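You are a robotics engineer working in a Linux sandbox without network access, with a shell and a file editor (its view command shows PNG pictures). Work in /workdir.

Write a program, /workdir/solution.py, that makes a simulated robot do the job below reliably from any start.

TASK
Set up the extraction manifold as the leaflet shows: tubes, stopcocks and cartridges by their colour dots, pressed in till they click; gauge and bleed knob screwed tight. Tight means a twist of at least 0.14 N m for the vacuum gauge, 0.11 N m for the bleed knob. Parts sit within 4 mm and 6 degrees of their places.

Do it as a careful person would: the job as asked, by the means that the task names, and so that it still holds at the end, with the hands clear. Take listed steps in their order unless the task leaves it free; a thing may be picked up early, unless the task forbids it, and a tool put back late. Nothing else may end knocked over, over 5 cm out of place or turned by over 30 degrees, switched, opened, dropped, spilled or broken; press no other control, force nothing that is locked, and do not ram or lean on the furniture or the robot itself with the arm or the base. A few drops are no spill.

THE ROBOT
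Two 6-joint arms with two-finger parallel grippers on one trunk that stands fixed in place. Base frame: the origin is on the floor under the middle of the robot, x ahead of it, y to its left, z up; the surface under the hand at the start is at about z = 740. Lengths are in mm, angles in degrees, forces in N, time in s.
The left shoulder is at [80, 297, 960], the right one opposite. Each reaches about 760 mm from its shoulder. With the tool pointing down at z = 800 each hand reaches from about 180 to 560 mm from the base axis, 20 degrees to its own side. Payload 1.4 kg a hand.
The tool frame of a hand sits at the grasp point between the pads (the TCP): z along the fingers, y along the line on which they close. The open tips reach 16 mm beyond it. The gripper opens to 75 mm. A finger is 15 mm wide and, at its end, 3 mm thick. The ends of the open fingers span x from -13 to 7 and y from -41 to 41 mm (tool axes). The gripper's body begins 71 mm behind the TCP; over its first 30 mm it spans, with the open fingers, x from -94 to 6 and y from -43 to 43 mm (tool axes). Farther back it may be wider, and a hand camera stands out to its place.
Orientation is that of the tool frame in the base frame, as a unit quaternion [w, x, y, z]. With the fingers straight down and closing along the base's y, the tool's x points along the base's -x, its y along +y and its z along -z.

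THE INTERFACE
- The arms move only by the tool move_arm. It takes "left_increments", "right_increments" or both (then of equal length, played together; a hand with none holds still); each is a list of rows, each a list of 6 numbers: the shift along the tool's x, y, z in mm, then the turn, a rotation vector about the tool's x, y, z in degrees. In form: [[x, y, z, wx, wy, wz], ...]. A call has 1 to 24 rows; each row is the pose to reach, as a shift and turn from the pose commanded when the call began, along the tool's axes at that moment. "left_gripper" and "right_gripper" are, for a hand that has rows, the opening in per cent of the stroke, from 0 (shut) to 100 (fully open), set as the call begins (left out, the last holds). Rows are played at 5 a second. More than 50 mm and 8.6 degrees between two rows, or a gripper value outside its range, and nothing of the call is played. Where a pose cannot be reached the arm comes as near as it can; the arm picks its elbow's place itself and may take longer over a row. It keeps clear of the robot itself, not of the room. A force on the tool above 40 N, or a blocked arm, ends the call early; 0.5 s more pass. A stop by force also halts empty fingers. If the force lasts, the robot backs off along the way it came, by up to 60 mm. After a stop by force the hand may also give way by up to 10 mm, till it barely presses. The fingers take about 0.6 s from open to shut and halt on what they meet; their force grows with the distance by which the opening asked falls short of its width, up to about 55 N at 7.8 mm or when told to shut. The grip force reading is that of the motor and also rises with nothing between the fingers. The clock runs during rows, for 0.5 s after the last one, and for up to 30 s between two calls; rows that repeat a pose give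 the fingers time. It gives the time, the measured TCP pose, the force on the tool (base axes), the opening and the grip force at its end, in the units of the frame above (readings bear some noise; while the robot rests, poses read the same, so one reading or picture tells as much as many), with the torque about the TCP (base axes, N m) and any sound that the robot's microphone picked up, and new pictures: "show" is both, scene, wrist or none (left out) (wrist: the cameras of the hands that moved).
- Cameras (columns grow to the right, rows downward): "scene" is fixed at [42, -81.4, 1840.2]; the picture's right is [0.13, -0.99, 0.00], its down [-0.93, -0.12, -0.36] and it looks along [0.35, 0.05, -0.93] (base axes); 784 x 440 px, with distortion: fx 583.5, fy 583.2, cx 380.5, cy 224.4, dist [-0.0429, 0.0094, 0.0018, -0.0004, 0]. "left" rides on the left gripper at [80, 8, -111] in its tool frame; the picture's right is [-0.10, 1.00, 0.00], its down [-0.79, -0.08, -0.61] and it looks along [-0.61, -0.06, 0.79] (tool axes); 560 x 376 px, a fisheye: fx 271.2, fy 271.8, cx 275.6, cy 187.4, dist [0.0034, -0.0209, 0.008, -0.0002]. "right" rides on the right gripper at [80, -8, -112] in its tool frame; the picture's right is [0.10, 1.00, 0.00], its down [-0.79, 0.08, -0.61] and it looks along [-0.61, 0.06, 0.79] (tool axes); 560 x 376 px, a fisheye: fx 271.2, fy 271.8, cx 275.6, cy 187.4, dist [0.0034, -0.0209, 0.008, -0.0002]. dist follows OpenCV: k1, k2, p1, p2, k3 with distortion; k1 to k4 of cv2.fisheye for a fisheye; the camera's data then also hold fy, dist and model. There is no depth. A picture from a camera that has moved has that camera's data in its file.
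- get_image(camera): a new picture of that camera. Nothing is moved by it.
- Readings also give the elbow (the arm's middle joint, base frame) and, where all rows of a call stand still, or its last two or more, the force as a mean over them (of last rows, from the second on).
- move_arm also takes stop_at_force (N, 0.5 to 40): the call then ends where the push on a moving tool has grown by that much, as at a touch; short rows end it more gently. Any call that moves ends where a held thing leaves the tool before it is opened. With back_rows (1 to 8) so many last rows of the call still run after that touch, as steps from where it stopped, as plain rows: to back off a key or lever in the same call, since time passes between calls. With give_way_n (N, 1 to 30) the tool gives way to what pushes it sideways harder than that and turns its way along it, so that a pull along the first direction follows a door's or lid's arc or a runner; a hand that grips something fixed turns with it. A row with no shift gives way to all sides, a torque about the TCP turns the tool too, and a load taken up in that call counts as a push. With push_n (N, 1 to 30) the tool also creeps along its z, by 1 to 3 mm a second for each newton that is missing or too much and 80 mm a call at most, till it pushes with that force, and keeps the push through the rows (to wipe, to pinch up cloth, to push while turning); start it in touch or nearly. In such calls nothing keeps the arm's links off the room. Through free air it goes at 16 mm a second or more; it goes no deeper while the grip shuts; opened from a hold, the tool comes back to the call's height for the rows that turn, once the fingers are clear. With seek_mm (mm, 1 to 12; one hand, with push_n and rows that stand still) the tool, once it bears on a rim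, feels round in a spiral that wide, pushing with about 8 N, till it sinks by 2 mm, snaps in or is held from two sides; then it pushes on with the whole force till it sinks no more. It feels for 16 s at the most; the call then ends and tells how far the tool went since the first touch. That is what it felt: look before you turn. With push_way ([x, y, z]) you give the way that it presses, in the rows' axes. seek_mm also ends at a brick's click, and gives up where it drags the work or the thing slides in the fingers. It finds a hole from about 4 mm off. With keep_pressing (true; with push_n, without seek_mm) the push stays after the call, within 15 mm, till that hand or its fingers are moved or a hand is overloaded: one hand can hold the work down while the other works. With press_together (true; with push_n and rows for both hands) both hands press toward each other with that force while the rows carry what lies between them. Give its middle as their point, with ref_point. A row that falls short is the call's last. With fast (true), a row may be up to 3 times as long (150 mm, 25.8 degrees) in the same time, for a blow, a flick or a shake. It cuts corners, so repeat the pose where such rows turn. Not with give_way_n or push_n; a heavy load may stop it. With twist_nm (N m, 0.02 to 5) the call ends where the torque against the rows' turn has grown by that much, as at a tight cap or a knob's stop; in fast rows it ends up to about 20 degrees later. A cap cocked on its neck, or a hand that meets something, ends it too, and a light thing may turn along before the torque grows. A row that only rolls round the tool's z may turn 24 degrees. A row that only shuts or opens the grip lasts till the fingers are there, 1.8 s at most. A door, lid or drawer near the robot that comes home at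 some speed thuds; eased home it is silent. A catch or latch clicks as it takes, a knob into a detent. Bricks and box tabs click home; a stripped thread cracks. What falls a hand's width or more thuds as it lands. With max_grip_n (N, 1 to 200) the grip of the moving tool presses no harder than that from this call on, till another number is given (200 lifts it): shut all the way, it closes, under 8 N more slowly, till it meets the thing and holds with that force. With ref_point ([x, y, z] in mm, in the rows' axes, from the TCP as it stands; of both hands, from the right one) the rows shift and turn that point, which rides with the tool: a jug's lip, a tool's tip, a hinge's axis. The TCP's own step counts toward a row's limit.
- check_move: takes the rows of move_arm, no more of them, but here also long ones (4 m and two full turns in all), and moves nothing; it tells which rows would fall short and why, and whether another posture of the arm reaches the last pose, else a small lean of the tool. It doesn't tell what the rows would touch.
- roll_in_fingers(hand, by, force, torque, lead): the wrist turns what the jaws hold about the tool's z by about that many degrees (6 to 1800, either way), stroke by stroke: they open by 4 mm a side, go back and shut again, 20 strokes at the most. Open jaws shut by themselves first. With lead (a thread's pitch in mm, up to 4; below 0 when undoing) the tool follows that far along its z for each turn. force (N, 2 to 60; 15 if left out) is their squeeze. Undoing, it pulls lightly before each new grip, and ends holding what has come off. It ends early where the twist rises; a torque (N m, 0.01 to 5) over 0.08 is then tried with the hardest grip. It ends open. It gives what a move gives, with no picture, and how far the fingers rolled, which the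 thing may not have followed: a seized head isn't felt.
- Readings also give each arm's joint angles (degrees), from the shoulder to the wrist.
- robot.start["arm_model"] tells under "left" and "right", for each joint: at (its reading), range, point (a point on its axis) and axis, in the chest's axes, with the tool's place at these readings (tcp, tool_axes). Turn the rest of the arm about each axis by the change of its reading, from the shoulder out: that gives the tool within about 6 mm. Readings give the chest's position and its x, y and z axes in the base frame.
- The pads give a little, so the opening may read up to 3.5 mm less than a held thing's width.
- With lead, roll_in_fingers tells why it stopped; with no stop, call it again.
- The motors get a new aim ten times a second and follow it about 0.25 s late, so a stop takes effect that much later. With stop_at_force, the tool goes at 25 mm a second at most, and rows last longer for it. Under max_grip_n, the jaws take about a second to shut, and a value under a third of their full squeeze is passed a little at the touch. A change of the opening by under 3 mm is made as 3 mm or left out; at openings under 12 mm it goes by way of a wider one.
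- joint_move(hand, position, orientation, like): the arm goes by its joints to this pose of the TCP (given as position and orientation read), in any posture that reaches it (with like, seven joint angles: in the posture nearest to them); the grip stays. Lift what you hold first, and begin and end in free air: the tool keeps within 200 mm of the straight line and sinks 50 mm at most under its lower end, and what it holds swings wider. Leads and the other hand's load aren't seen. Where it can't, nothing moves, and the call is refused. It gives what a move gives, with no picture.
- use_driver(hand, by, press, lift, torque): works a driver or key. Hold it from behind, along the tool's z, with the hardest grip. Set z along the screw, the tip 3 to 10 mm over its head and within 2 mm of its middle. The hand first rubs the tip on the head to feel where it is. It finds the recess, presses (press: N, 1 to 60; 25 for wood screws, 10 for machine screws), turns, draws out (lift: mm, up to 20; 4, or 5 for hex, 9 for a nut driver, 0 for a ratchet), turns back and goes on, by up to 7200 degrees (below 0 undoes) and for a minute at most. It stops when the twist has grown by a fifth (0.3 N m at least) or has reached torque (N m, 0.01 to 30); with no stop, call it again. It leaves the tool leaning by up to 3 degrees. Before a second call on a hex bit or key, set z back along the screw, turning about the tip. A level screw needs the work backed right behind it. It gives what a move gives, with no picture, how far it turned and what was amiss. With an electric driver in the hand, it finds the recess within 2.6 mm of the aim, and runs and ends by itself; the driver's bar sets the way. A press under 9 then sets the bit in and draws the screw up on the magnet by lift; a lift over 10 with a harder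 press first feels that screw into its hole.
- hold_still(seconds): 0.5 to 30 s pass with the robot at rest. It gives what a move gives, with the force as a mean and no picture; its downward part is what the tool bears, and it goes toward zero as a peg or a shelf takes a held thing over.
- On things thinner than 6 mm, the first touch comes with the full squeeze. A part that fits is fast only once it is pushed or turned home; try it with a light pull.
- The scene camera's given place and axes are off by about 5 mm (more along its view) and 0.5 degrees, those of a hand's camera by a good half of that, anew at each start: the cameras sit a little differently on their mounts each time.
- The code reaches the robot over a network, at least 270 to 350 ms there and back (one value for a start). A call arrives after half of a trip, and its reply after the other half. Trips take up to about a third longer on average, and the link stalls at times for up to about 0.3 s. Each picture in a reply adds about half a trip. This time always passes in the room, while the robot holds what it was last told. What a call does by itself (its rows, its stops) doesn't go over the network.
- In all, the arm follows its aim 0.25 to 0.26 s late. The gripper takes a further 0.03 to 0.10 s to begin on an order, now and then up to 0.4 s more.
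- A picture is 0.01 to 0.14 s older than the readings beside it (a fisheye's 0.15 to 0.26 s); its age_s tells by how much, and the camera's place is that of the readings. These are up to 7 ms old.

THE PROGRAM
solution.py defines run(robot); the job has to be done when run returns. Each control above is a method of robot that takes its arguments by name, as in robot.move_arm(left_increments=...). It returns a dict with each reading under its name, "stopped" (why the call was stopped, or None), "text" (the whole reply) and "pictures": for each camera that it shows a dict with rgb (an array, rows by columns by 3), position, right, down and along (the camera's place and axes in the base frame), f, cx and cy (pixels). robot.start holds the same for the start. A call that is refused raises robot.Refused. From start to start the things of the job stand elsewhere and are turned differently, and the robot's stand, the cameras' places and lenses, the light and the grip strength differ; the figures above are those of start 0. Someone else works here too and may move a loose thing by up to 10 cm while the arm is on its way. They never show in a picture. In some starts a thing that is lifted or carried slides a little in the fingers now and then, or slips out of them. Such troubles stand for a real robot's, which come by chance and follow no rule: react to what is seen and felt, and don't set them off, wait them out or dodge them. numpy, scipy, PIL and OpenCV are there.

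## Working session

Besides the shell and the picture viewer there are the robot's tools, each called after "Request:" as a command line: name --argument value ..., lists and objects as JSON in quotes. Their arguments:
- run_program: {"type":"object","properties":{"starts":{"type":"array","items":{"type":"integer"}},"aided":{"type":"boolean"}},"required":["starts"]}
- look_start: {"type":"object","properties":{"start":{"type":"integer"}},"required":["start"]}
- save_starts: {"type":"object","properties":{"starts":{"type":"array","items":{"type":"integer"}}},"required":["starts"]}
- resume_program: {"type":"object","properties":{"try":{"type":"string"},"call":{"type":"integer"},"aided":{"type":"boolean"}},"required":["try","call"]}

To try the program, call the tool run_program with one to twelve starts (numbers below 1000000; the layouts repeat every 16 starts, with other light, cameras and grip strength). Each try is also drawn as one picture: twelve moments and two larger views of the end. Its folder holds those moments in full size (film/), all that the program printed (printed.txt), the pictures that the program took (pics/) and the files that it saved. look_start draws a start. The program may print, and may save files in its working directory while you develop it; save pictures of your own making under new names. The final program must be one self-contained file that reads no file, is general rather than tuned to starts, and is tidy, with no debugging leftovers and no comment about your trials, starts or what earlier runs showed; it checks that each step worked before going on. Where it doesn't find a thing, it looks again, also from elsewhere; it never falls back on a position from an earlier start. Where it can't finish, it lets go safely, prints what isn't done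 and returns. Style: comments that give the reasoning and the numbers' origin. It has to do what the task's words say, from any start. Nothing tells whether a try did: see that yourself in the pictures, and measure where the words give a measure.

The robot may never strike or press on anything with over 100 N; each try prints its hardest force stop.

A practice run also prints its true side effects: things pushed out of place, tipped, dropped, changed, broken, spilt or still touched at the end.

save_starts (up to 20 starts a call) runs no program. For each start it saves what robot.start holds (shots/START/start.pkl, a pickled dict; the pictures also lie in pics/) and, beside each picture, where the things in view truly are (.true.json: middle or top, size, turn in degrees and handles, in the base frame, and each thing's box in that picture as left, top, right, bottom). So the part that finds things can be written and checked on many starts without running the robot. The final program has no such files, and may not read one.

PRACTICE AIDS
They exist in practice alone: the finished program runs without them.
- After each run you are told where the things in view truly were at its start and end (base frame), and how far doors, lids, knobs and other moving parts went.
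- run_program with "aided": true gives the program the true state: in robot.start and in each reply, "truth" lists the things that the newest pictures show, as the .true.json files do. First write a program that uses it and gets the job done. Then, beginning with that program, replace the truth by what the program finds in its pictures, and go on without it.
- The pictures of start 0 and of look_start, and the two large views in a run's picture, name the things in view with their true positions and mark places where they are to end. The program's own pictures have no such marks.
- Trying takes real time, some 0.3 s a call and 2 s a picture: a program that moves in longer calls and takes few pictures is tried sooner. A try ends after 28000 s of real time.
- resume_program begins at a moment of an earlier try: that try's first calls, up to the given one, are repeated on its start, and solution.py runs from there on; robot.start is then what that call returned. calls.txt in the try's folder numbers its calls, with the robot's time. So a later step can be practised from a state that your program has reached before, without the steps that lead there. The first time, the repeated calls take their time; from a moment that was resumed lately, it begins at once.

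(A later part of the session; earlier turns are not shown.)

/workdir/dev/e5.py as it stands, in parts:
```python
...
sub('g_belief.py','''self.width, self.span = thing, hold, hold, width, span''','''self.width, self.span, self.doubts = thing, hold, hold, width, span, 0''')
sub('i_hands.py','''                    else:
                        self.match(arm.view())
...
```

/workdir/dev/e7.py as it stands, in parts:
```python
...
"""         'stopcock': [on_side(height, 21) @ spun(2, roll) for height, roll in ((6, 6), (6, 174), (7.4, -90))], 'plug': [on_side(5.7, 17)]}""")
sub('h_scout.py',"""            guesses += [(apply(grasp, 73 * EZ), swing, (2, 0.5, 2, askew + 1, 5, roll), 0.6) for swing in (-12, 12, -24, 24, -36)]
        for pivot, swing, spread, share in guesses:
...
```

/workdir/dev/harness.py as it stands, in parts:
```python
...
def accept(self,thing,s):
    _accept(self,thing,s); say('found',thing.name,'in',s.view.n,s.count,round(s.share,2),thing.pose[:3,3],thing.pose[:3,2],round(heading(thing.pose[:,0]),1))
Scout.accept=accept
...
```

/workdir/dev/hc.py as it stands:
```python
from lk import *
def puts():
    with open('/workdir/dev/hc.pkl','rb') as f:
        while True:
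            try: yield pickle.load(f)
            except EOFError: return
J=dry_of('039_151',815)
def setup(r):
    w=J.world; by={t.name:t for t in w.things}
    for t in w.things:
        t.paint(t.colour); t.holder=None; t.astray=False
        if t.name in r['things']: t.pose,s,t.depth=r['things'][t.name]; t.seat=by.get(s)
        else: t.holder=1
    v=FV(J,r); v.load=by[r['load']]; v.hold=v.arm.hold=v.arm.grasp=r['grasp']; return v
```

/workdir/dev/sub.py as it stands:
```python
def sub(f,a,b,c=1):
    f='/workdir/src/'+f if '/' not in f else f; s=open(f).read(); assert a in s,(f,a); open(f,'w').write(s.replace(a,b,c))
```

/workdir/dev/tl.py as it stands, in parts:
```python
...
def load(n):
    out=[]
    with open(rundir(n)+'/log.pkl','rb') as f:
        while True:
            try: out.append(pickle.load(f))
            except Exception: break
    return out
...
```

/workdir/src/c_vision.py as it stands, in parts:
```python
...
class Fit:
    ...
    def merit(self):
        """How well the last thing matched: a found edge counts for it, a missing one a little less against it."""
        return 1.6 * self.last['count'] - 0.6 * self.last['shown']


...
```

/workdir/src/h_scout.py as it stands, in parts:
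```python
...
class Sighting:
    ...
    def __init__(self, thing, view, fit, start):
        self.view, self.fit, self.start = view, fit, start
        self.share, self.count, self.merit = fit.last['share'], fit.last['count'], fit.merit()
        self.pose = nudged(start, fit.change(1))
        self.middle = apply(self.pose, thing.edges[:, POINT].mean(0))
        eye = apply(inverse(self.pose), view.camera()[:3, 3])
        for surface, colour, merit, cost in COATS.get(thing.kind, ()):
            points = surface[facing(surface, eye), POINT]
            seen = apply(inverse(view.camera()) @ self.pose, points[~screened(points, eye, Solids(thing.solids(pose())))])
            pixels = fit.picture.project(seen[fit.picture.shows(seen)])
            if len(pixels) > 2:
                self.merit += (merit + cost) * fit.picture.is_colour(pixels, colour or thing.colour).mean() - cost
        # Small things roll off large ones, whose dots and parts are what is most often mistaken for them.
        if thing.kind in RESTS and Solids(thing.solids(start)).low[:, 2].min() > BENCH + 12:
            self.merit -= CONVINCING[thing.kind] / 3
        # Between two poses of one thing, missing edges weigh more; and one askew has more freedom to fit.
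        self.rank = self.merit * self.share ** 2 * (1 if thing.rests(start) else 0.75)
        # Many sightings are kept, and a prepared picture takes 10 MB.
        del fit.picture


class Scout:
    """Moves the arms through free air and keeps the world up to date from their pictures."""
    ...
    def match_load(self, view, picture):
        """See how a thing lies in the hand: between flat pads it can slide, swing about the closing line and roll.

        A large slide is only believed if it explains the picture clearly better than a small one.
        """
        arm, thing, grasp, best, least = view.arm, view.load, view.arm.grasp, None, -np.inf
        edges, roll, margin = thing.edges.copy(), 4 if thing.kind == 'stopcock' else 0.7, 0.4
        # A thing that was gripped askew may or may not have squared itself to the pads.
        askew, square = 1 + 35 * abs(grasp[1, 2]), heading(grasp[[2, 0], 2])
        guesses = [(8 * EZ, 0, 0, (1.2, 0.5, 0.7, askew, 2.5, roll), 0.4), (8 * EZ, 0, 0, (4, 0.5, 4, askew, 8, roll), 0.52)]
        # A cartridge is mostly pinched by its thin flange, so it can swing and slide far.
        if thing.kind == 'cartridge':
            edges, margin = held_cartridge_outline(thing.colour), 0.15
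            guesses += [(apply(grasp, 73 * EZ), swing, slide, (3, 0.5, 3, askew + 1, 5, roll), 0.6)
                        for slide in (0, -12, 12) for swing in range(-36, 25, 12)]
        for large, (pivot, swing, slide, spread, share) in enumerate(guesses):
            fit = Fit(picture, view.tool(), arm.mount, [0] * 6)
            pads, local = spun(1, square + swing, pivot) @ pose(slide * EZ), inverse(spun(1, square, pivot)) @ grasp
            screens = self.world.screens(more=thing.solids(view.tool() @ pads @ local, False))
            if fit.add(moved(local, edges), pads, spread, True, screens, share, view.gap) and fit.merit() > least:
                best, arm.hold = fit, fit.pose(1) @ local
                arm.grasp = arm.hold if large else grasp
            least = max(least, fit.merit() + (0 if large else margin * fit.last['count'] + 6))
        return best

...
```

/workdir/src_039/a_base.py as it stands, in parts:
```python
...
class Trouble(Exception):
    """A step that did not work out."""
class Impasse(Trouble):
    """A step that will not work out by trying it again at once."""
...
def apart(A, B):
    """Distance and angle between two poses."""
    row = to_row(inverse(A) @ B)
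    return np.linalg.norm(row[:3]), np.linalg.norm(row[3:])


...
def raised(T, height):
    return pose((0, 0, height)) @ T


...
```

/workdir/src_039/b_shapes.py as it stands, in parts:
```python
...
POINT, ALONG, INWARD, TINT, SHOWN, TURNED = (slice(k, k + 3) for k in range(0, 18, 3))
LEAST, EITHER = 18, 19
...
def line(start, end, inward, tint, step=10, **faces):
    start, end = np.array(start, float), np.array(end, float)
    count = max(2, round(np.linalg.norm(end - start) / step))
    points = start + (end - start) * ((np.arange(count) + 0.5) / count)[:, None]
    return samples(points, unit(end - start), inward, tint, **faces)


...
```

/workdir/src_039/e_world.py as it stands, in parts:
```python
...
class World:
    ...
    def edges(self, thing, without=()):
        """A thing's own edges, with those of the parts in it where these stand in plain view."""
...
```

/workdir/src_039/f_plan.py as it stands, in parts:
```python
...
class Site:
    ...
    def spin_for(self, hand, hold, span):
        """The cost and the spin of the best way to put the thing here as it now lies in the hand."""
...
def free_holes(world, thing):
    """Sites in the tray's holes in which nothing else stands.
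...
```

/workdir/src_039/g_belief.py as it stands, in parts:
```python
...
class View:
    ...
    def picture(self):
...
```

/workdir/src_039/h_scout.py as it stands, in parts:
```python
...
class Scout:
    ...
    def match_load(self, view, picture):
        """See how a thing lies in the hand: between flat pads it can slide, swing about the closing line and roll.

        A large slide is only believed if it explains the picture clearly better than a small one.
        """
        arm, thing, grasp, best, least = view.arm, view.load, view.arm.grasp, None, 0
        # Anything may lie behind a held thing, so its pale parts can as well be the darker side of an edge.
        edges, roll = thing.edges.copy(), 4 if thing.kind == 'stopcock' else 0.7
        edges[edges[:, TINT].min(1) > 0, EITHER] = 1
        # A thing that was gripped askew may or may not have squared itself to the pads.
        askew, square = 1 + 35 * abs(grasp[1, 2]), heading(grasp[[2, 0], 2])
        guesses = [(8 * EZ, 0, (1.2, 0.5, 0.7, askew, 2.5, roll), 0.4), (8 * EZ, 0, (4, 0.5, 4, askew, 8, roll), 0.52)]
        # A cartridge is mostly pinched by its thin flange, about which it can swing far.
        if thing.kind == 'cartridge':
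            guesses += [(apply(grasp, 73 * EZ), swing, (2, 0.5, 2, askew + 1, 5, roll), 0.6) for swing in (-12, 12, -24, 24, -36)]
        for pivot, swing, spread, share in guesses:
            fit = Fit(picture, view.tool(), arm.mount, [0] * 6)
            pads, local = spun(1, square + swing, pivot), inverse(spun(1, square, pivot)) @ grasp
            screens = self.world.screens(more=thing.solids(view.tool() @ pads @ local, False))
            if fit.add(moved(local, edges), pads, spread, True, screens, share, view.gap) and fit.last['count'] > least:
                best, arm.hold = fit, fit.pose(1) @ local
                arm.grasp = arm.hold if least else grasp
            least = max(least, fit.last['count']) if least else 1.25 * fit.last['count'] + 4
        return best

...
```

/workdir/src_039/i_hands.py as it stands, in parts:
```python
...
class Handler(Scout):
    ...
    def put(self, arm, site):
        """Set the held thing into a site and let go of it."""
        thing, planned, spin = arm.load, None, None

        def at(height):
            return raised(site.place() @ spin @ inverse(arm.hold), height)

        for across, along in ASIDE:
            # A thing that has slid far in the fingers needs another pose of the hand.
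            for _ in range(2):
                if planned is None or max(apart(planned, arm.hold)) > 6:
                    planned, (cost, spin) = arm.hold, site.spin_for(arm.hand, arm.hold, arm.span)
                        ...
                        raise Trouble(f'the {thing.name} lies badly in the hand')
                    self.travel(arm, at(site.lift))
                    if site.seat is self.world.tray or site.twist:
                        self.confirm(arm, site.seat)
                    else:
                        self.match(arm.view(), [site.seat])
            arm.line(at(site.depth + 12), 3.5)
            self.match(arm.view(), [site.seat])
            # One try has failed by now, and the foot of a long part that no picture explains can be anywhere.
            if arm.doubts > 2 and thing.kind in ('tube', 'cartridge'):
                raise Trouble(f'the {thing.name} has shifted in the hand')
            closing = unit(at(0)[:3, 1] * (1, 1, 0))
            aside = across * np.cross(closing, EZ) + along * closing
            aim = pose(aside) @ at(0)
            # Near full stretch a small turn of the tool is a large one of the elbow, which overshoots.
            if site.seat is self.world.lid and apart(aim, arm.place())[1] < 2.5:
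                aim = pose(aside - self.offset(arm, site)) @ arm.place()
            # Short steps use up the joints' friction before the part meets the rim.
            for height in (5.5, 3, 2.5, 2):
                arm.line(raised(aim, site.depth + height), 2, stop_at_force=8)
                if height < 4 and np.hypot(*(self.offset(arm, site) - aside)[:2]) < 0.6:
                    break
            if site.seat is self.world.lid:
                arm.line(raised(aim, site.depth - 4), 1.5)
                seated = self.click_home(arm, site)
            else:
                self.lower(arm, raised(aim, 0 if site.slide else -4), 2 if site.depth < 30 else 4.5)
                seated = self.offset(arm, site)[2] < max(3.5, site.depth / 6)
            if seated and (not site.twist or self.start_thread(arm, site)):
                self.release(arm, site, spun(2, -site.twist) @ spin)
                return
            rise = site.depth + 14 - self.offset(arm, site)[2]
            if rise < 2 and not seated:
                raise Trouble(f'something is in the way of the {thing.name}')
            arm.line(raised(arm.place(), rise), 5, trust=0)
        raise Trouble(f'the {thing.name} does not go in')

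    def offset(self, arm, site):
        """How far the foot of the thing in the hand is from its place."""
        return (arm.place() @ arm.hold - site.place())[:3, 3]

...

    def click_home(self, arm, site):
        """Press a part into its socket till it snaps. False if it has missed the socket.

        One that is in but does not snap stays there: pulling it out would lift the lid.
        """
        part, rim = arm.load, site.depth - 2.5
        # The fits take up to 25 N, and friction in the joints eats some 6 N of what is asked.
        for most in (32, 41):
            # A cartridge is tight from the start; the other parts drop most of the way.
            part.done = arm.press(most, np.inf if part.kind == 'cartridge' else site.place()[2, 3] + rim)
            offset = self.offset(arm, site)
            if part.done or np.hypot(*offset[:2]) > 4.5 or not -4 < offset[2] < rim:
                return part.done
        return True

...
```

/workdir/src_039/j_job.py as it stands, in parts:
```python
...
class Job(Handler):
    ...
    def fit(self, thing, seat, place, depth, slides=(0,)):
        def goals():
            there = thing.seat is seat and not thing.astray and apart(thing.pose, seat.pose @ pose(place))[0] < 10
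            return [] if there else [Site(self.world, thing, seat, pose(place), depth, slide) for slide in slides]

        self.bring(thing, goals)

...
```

```bash
cd /workdir/dev; cat > e.py <<'E'
from sub import sub
sub('h_scout.py','''        for large, (pivot,''','''        # Anything may lie behind a held thing, so its pale parts can as well be the darker side of an edge.
        edges[edges[:, TINT].min(1) > 0, EITHER] = 1
        for large, (pivot,''')
sub('h_scout.py','''self.share, self.count, self.merit = fit.last['share'], fit.last['count'], fit.merit()''','''self.share, self.merit = fit.last['share'], fit.merit()''')
sub('i_hands.py','''        thing, planned, spin = arm.load, None, None
''','''        thing, taken, planned, spin = arm.load, arm.hold, None, None
''')
sub('i_hands.py','''            # One try has failed by now, and the foot of a long part that no picture explains can be anywhere.
            if arm.doubts > 2 and thing.kind in ('tube', 'cartridge'):
                raise Trouble(f'the {thing.name} has shifted in the hand')
''','''            self.check_aim(arm, site, taken)
''')
sub('i_hands.py','''            rise = site.depth + 14 - self.offset(arm, site)[2]
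''','''            # A cartridge that slid off goes back the way it came, or its flange could hook under the next one's.
            if site.seat is self.world.lid and self.offset(arm, site)[2] < -2:
                arm.line(raised(aim, site.depth + 5), 4, trust=0)
            rise = site.depth + 14 - self.offset(arm, site)[2]
''')
sub('i_hands.py','''    def offset(self, arm, site):
''','''    def check_aim(self, arm, site, taken):
        """Refuse a try that would be blind; `taken` is how the thing lay in the hand at first."""
        thing, lid = arm.load, self.world.lid
        if site.seat is lid and lid.missed > 1:
            raise Impasse('the lid is not seen in its place')
        # With a third doubt one try has failed, and the foot of a long part that no picture explains can be anywhere.
        shifted = arm.doubts > 2 and thing.kind in ('tube', 'cartridge')
        # The tip of a cartridge that has slid far is known well enough for the tray's wide holes, not for a stopcock.
        if site.seat is lid and thing.kind == 'cartridge' and apart(taken, arm.hold)[0] > 6:
            shifted |= any(np.isfinite(hole.spin_for(arm.hand, arm.hold, arm.span)[0]) for hole in free_holes(self.world, thing))
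        if shifted:
            raise Trouble(f'the {thing.name} has shifted in the hand')

    def offset(self, arm, site):
''')
sub('i_hands.py','''        part, rim = arm.load, site.depth - 2.5
        # The fits take up to 25 N, and friction in the joints eats some 6 N of what is asked.
        for most in (32, 41):
            # A cartridge is tight from the start; the other parts drop most of the way.
''','''        part, rim = arm.load, site.depth - 2.5
        # The fits take up to 25 N, and friction in the joints eats some 6 N of what is asked.
        for most in (32, 41):
            # Unlike a cartridge, the other parts drop most of the way.
''')
sub('i_hands.py','''                arm.line(raised(aim, site.depth - 4), 1.5)
                seated = self.click_home(arm, site)
''','''                seated = self.touch_down(arm, site, aim) and self.click_home(arm, site)
''')
sub('i_hands.py','''    def click_home(self, arm, site):
''','''    def touch_down(self, arm, site, aim):
        """Set a part onto its socket. A cartridge is tight from the start, so one that sinks freely has missed."""
        for height in (site.depth - 4, -1.5):
            arm.line(raised(aim, height), 1.5)
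            if arm.load.kind != 'cartridge' or self.offset(arm, site)[2] > max(height + 1.3, 1.5):
                return True
        return False

    def click_home(self, arm, site):
''')
E
python e.py; sed -i 's/s.view.n,s.count,/s.view.n,round(s.merit),/' harness.py
python - <<'E'
import pickle,numpy as np
P=[p for p in pickle.load(open('presses.pkl','rb')) if 'cartridge' in p['name'] and any(p['snap'])]
print(np.percentile([p['foot'][0,2] for p in P],[0,1,5,10,25,50,90]))
print(np.percentile([p['foot'][1,2] for p in P],[0,1,5,10,25,50,90]))
for p in sorted(P,key=lambda p:p['foot'][1,2])[:12]: print(p['run'],p['n'],p['foot'][:4,2].round(1),p['F'][:4,2],p['foot'][-1,2].round(1),p['snap'].index(True))
E
```

```text
[4.98457022 5.06887006 5.50471277 5.78247808 6.10035978 6.41408383
 7.23054869]
[0.93914594 2.1266443  2.96797056 3.71920365 4.39796322 4.97782371
 5.73612193]
036_start120 598 [ 6.3  0.9 -4.7 -6.6] [-0.2  4.2  9.9 15.1] -1.0 5
027_start72 683 [ 6.8  1.7 -0.9 -5.3] [-1.   7.   6.9 10.4] -1.9 5
039_start138 633 [ 5.9  2.  -1.3 -4.6] [ 0.3  5.2  8.9 12.8] -2.0 5
036_start102 688 [ 6.5  2.2  0.9 -3.6] [-0.8  8.7  8.  14.2] -1.4 6
036_start115 640 [ 5.8  2.4 -1.  -3.2] [ 1.2  6.4  8.4 12.4] 0.2 5
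026_start51 750 [ 6.   2.4  0.  -0.9] [ 0.5  6.6 10.7  9.9] 2.6 5
036_start115 672 [ 5.5  2.4 -0.8 -3.5] [ 1.4  5.7  6.6 14.4] -0.8 5
027_start72 753 [ 6.1  2.4  0.6 -2. ] [ 2.   6.3 10.7  8.2] -1.0 6
034_start104 791 [ 6.3  2.5 -0.2 -2.1] [-0.1  4.8  9.3 11.6] 3.1 5
036_start120 666 [ 6.7  2.5 -0.8 -2.9] [ 0.2  5.3 10.1 11.7] -1.1 6
027_start70 647 [ 7.   2.7  0.5 -2.4] [-0.8  6.4 11.2 12.5] 0.0 7
026_start56 743 [ 5.8  2.8  1.1 -1.4] [-0.5  7.1  9.4 10. ] -0.7 6
```

```bash
cd /workdir/dev; cat > e.py <<'E'
from sub import sub
sub('i_hands.py','''        for height in (site.depth - 4, -1.5):
            arm.line(raised(aim, height), 1.5)
            if arm.load.kind != 'cartridge' or self.offset(arm, site)[2] > max(height + 1.3, 1.5):
''','''        for height in (site.depth - 4, site.depth - 7):
            arm.line(raised(aim, height), 1.5)
            # Friction alone keeps the hand up to 1.5 mm behind.
            if arm.load.kind != 'cartridge' or self.offset(arm, site)[2] > height + 1.7:
''')
E
python e.py; cat > t153.py <<'E'
from hc import *
np.set_printoptions(precision=1,suppress=True,linewidth=200)
import time
D=[];t0=time.time();n=0
for i,p in enumerate(puts()):
    if i%2!=int(sys.argv[1]) or not p['looks']: continue
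    g=g0=p['looks'][0]['grasp']; row=[]
    for r in p['looks'][:4]:
        v=setup(r); v.arm.grasp=v.arm.hold=g; f=Scout.match_load(J,v,v.picture()); g=v.arm.grasp; n+=1
        row.append((v.arm.hold-g0)[:3,3] if f else None)
    if any(x is None or np.linalg.norm(x)>5 for x in row): print(p['run'],p['n'],p['seat'],len(p['looks']),*row)
    elif len(row)==2: D.append(row[0]-row[1])
print(np.std(D,0)*10,(time.time()-t0)/n)
E
(OMP_NUM_THREADS=1 python t153.py 0 & OMP_NUM_THREADS=1 python t153.py 1; wait)
```

```text
036_116 381 bench 2 [-16.3  -0.9   1.9] [-16.2  -1.    2. ]
036_126 348 tray 11 [-29.2   2.6  20.1] [-29.7   3.1  20.3] [-30.9   1.9  21.8] [-30.7   2.4  21.4]
036_126 438 tray 8 [-33.8   1.6  22.3] [-33.9   1.9  22.5] [-33.9   2.1  22.5] [-32.2   1.8  22. ]
036_136 589 lid 11 [-0.  -1.   0.9] [-0.1 -1.   1. ] [-1.7 -1.   4.6] [ 0.8  2.3 -0.4]
036_136 736 lid 11 None None None None
039_142 695 tray 2 [-41.3   0.1  20.2] [-41.2   0.1  20.1]
039_151 827 lid 12 [ -6.1   0.4 -11.4] [ -6.3   0.4 -11.6] [ -6.4   0.4 -11.6] [ -6.5   0.3 -11.6]
[4.6 2.3 4.6] 0.23525263794241189
026_52 429 tray 3 [-0.7 -0.3  1.2] [ 1.1  0.4 -1.2] [  6.7   0.  -14.4]
026_62 365 tray 3 [ 1.1 -0.7 14.6] [ 1.  -0.7 14.6] [ 1.3 -0.5 14.4]
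027_68 368 bench 2 [-9.5 -0.1  6.6] [-9.2 -0.3  6.9]
027_73 296 tray 2 [-9.1  0.1  1.2] [-9.1  0.2  1.1]
034_101 524 tray 3 [-0.6 -0.2  0.8] [ 0.5 -0.1 -0.4] [ 12.2   0.6 -24.1]
036_126 432 tray 3 [-28.2   3.5  16.9] [-28.3   2.8  19.9] [-28.3   2.8  20.1]
036_136 711 tray 2 [-30.8   6.4  37.6] [-30.7   8.4  37.3]
036_136 814 tray 2 None None
039_138 578 lid 6 [18.9  0.1  1.9] [19.5  0.3  0.5] [20.   0.  -0.1] [23.6  1.3 -8. ]
039_142 625 lid 6 [-0.7 -0.5  0.4] [-0.6 -0.5  0.4] [-3.3 -0.6  2.1] [-13.7  -0.8   8.8]
039_142 700 tray 2 [-41.6   0.1  20.2] [-41.9   0.3  20.1]
[5.9 2.  7. ] 0.23509142568202618
```

```bash
cd /workdir; ls; wc -l src/*.py; cat dev/mk.sh; cat dev/x9.py
```

```text
dev
pics
runs
shots
solution.py
src
src_023
src_024
src_026
src_027
src_030
src_034
src_036
src_039
start0
v
   103 src/a_base.py
   149 src/b_shapes.py
   190 src/b_things.py
   324 src/c_vision.py
   146 src/d_arm.py
    79 src/e_world.py
   473 src/f_plan.py
   276 src/g_belief.py
   395 src/h_scout.py
   275 src/i_hands.py
   169 src/j_job.py
  2579 total
#!/bin/bash
cd /workdir; cat src/*.py dev/harness.py dev/$1 > solution.py; python -m py_compile solution.py && rm -rf __pycache__
MAXT=20; MAXS=9000
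```

```bash
cd /workdir; cat src/i_hands.py
```

```text
# ---------------------------------------------------------------- taking and placing

# Where to try next if a part misses its hole: across and along the closing line. Across comes
# first, as only that way can a part have shifted between the pads.
ASIDE = ((0, 0), (0, 0), (1.5, 0), (-1.5, 0), (0, 1.5), (0, -1.5), (3, 0), (-3, 0), (4.5, 0), (-4.5, 0))


class Handler(Scout):
    """Takes things and puts them down, each time aiming from a picture taken just before."""

    def lower(self, arm, T, step):
        """Go down to a pose or till something bears; friction can fake a light touch, so it is tried twice."""
        for force in (6, 11):
            if arm.line(T, step, stop_at_force=force) or arm.place()[2, 3] < T[2, 3] + 6.5:
                return

    def approach(self, arm, site, frame_, opening):
        """Bring the open fingers round a thing."""
        thing = site.thing

        def at(height):
            return raised(thing.pose @ frame_, height)

        self.travel(arm, at(site.hover(frame_)), opening)
        self.confirm(arm, thing)
        if max(apart(site.at, thing.pose)) > 6:
            raise Trouble(f'the {thing.name} is not quite where it seemed')
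        if site.hover(frame_) > 36:
            arm.line(at(site.hover(frame_) - 9), 4)
        arm.line(at(18), 6)
        if thing.seat is None:
            self.confirm(arm, thing)
        self.lower(arm, at(0), 4)
        if apart(arm.place(), at(0))[0] > 7:
            thing.astray = thing.seat is None
            raise Trouble(f'the fingers do not get round the {thing.name}')

    def seize(self, arm, site, number):
        thing, table = site.thing, site.table
        frame_, width, span = table.frame[number], table.width[number], table.span[number]
        opening = site.opening(arm.hand, frame_, span)
        self.approach(arm, site, frame_, opening)
        # The pads bring a thing into the middle and square it to themselves; the rest of a miss stays.
        miss = to_row(inverse(arm.place()) @ thing.pose @ frame_) * (1, 0, 1, 0, 1, 0)
        arm.grip(0, max_grip_n=200)
        if not width - PAD_GIVE < arm.gap < span + 2.5:
            thing.astray = thing.seat is None or arm.gap < width
            arm.grip(opening)
            raise Trouble(f'the fingers missed the {thing.name}')
        if thing is self.world.lid:
            frame_ = table.frame[table.key == table.key[number]][0]
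        arm.take(thing, from_row(miss) @ inverse(frame_), width, span)

    def put(self, arm, site):
        """Set the held thing into a site and let go of it."""
        thing, taken, planned, spin = arm.load, arm.hold, None, None

        def at(height):
            return raised(site.place() @ spin @ inverse(arm.hold), height)

        for across, along in ASIDE:
            # A thing that has slid far in the fingers needs another pose of the hand.
            for _ in range(2):
                if planned is None or max(apart(planned, arm.hold)) > 6:
                    planned, (cost, spin) = arm.hold, site.spin_for(arm.hand, arm.hold, arm.span)
                    if np.isinf(cost):
                        raise Trouble(f'the {thing.name} lies badly in the hand')
                    self.travel(arm, at(site.lift))
                    if site.seat is self.world.tray or site.twist:
                        self.confirm(arm, site.seat)
                    else:
                        self.match(arm.view(), [site.seat])
            arm.line(at(site.depth + 12), 3.5)
            self.match(arm.view(), [site.seat])
            self.check_aim(arm, site, taken)
            closing = unit(at(0)[:3, 1] * (1, 1, 0))
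            aside = across * np.cross(closing, EZ) + along * closing
            aim = pose(aside) @ at(0)
            # Near full stretch a small turn of the tool is a large one of the elbow, which overshoots.
            if site.seat is self.world.lid and apart(aim, arm.place())[1] < 2.5:
                aim = pose(aside - self.offset(arm, site)) @ arm.place()
            # Short steps use up the joints' friction before the part meets the rim.
            for height in (5.5, 3, 2.5, 2):
                arm.line(raised(aim, site.depth + height), 2, stop_at_force=8)
                if height < 4 and np.hypot(*(self.offset(arm, site) - aside)[:2]) < 0.6:
                    break
            if site.seat is self.world.lid:
                seated = self.touch_down(arm, site, aim) and self.click_home(arm, site)
            else:
                self.lower(arm, raised(aim, 0 if site.slide else -4), 2 if site.depth < 30 else 4.5)
                seated = self.offset(arm, site)[2] < max(3.5, site.depth / 6)
            if seated and (not site.twist or self.start_thread(arm, site)):
                self.release(arm, site, spun(2, -site.twist) @ spin)
                return
            # A cartridge that slid off goes back the way it came, or its flange could hook under the next one's.
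            if site.seat is self.world.lid and self.offset(arm, site)[2] < -2:
                arm.line(raised(aim, site.depth + 5), 4, trust=0)
            rise = site.depth + 14 - self.offset(arm, site)[2]
            if rise < 2 and not seated:
                raise Trouble(f'something is in the way of the {thing.name}')
            arm.line(raised(arm.place(), rise), 5, trust=0)
        raise Trouble(f'the {thing.name} does not go in')

    def check_aim(self, arm, site, taken):
        """Refuse a try that would be blind; `taken` is how the thing lay in the hand at first."""
        thing, lid = arm.load, self.world.lid
        if site.seat is lid and lid.missed > 1:
            raise Impasse('the lid is not seen in its place')
        # With a third doubt one try has failed, and the foot of a long part that no picture explains can be anywhere.
        shifted = arm.doubts > 2 and thing.kind in ('tube', 'cartridge')
        # The tip of a cartridge that has slid far is known well enough for the tray's wide holes, not for a stopcock.
        if site.seat is lid and thing.kind == 'cartridge' and apart(taken, arm.hold)[0] > 6:
            shifted |= any(np.isfinite(hole.spin_for(arm.hand, arm.hold, arm.span)[0]) for hole in free_holes(self.world, thing))
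        if shifted:
            raise Trouble(f'the {thing.name} has shifted in the hand')

    def offset(self, arm, site):
        """How far the foot of the thing in the hand is from its place."""
        return (arm.place() @ arm.hold - site.place())[:3, 3]

    def start_thread(self, arm, site):
        """Press a valve part into its hole and turn it a little. True if it then holds against a light pull."""
        arm.press(8)
        arm.relax()
        turned = arm.place() @ arm.hold @ spun(2, -site.twist) @ inverse(arm.hold)
        arm.line(raised(turned, -0.5), 12, trust=0)
        arm.line(raised(turned, 9), 1.5, trust=0, stop_at_force=7)
        return (arm.place() - turned)[2, 3] < 4.5 and arm.line(turned, 2, trust=0)

    def touch_down(self, arm, site, aim):
        """Set a part onto its socket. A cartridge is tight from the start, so one that sinks freely has missed."""
        for height in (site.depth - 4, site.depth - 7):
            arm.line(raised(aim, height), 1.5)
            # Friction alone keeps the hand up to 1.5 mm behind.
            if arm.load.kind != 'cartridge' or self.offset(arm, site)[2] > height + 1.7:
                return True
        return False

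    def click_home(self, arm, site):
        """Press a part into its socket till it snaps. False if it has missed the socket.

        One that is in but does not snap stays there: pulling it out would lift the lid.
        """
        part, rim = arm.load, site.depth - 2.5
        # The fits take up to 25 N, and friction in the joints eats some 6 N of what is asked.
        for most in (32, 41):
            # Unlike a cartridge, the other parts drop most of the way.
            part.done = arm.press(most, np.inf if part.kind == 'cartridge' else site.place()[2, 3] + rim)
            offset = self.offset(arm, site)
            if part.done or np.hypot(*offset[:2]) > 4.5 or not -4 < offset[2] < rim:
                return part.done
        return True

    def release(self, arm, site, spin):
        thing = arm.load
        frame_ = spin @ inverse(arm.hold)
        arm.relax()
        if site.seat is None:
            site.local = pose(self.offset(arm, site) * (1, 1, 0)) @ site.local
        arm.load = thing.holder = None
        self.settle(thing, site, spin)
        arm.grip(site.opening(arm.hand, frame_, arm.span))
        arm.line(raised(arm.place(), site.hover(frame_)))

    def set_down(self, arm):
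        """Get rid of a held thing where it can be taken anew: in a free hole, or else on the bench."""
        thing = arm.load
        for find in (free_holes, free_spots):
            sites = find(self.world, thing)
            costs = [site.spin_for(arm.hand, arm.hold, arm.span)[0] for site in sites]
            for k in np.argsort(costs)[:2]:
                if arm.load and np.isfinite(costs[k]):
                    with contextlib.suppress(Trouble):
                        self.put(arm, sites[k])
        if arm.load:
            self.let_go(arm)

    def let_go(self, arm):
        """Lower a held thing, leaning as it does, onto the most open spot in reach."""
        thing, room, now = arm.load, bench_room(self.world, arm.load), pose(axes=arm.place()[:3, :3])
        points = skin(thing.solids(now @ arm.hold))[:, :3]
        height = BENCH + 30 - min(points[:, 2].min(), -12)
        spots = [spun(2, swing, shoulder(arm.hand) * (1, 1, 0)) @ spun(2, yaw, (radius, 0, height))
                 for swing in range(-72, 73, 8) for radius in (280, 350, 420) for yaw in range(0, 360, 20)]
        spot = min(spots, key=lambda T: strain(posture(arm.hand, T @ now)) + self.world.bad_luck(T @ now)
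                   + 600 / max(room(apply(T, points)).min(), 1))
        self.world.mishaps.append(spot @ now)
        self.travel(arm, spot @ now)
        self.lower(arm, raised(spot @ now, -36), 3)
        arm.relax()
        arm.lose()
        arm.grip(STROKE)
        arm.withdraw()

    def fetch(self, site):
        """Get a small thing out of an awkward place with any pinch, and put it where it can be taken properly."""
        hand, frame_, opening = rough_grip(site)
        arm, thing = self.arms[hand], site.thing
        self.approach(arm, site, frame_, opening)
        arm.grip(0, max_grip_n=25)
        if arm.gap < 3:
            thing.astray = True
            arm.grip(opening)
            raise Trouble(f'the fingers missed the {thing.name}')
        # It may still turn between the pads, so only nearly shut fingers mean that it is lost.
        arm.take(thing, inverse(frame_), PAD_GIVE + 3, opening)
        arm.withdraw()
        self.let_go(arm)

    def drag(self, site):
        """Pull the lid along the bench toward where it can be lifted."""
        pull = best_drag(self.world, site)
        if pull is None:
            raise Impasse('the lid is out of reach')
        hand, frame_, hook, shift = pull
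        arm, opening = self.arms[hand], 60 if hook else 32
        self.approach(arm, site, frame_, opening)
        if not hook:
            arm.grip(0, max_grip_n=30)
        # The soft wrist is set against the lid's friction of about 2 N, and a hook is kept down.
        start, force = arm.place(), 2 * unit(shift) - 1.0 * hook * EZ
        count = int(np.linalg.norm(shift) / 7) + 1
        arm.follow([straining(hand, pose(shift * k / count) @ start, force * min(1, k / 3), 16 * EZ)
                    for k in range(1, count + 1)], 0, stop_at_force=18)
        arm.relax()
        self.world.put(site.thing, pose((arm.place() - start)[:3, 3] * (1, 1, 0)) @ site.thing.pose)
        site.thing.astray = True
        arm.grip(opening)
        arm.withdraw()

    def recover(self, thing, sites):
        """Get back to empty hands and a known place for the thing."""
        for arm in self.arms.values():
            arm.withdraw()
            if arm.load:
                self.set_down(arm)
        self.catch_up()
        if thing.astray:
            self.relocate(thing, sites)

    def bring(self, thing, goals):
        """Carry a thing to one of the sites that `goals` gives, with as many stops and new tries as it needs."""
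        sites, reason = goals(), 'it takes too many stops'
        for _ in range(10):
            try:
                self.recover(thing, sites)
                local = thing.pose if thing.seat is None else inverse(thing.seat.pose) @ thing.pose
                start, ends = Site(self.world, thing, thing.seat, local, thing.depth), goals()
                if not ends:
                    return
                leg = route(self.world, start, ends)
                if leg:
                    hand, number, end = leg
                    arm, sites = self.arms[hand], [start, end]
                    self.seize(arm, start, number)
                    arm.line(raised(arm.place(), start.lift))
                    self.put(arm, end)
                    if end in ends:
                        return
                    # A stopcock that was held by the very tips may have turned, so it is looked at again.
                    thing.astray = thing.kind == 'stopcock' and not start.table.firm[number]
                elif thing is self.world.lid and start.own.high[:, 2].max() < BENCH + LID_TOP + 5:
                    self.drag(start)
                elif thing.kind in RESTS and thing.seat is None:
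                    self.fetch(start)
                else:
                    raise Impasse(f'no hand can bring the {thing.name} to its place')
            except Impasse:
                raise
            except Trouble as trouble:
                reason = trouble
                self.world.mishaps += [arm.place() for arm in self.arms.values()]
        raise Impasse(f'gave up on the {thing.name}: {reason}')
```

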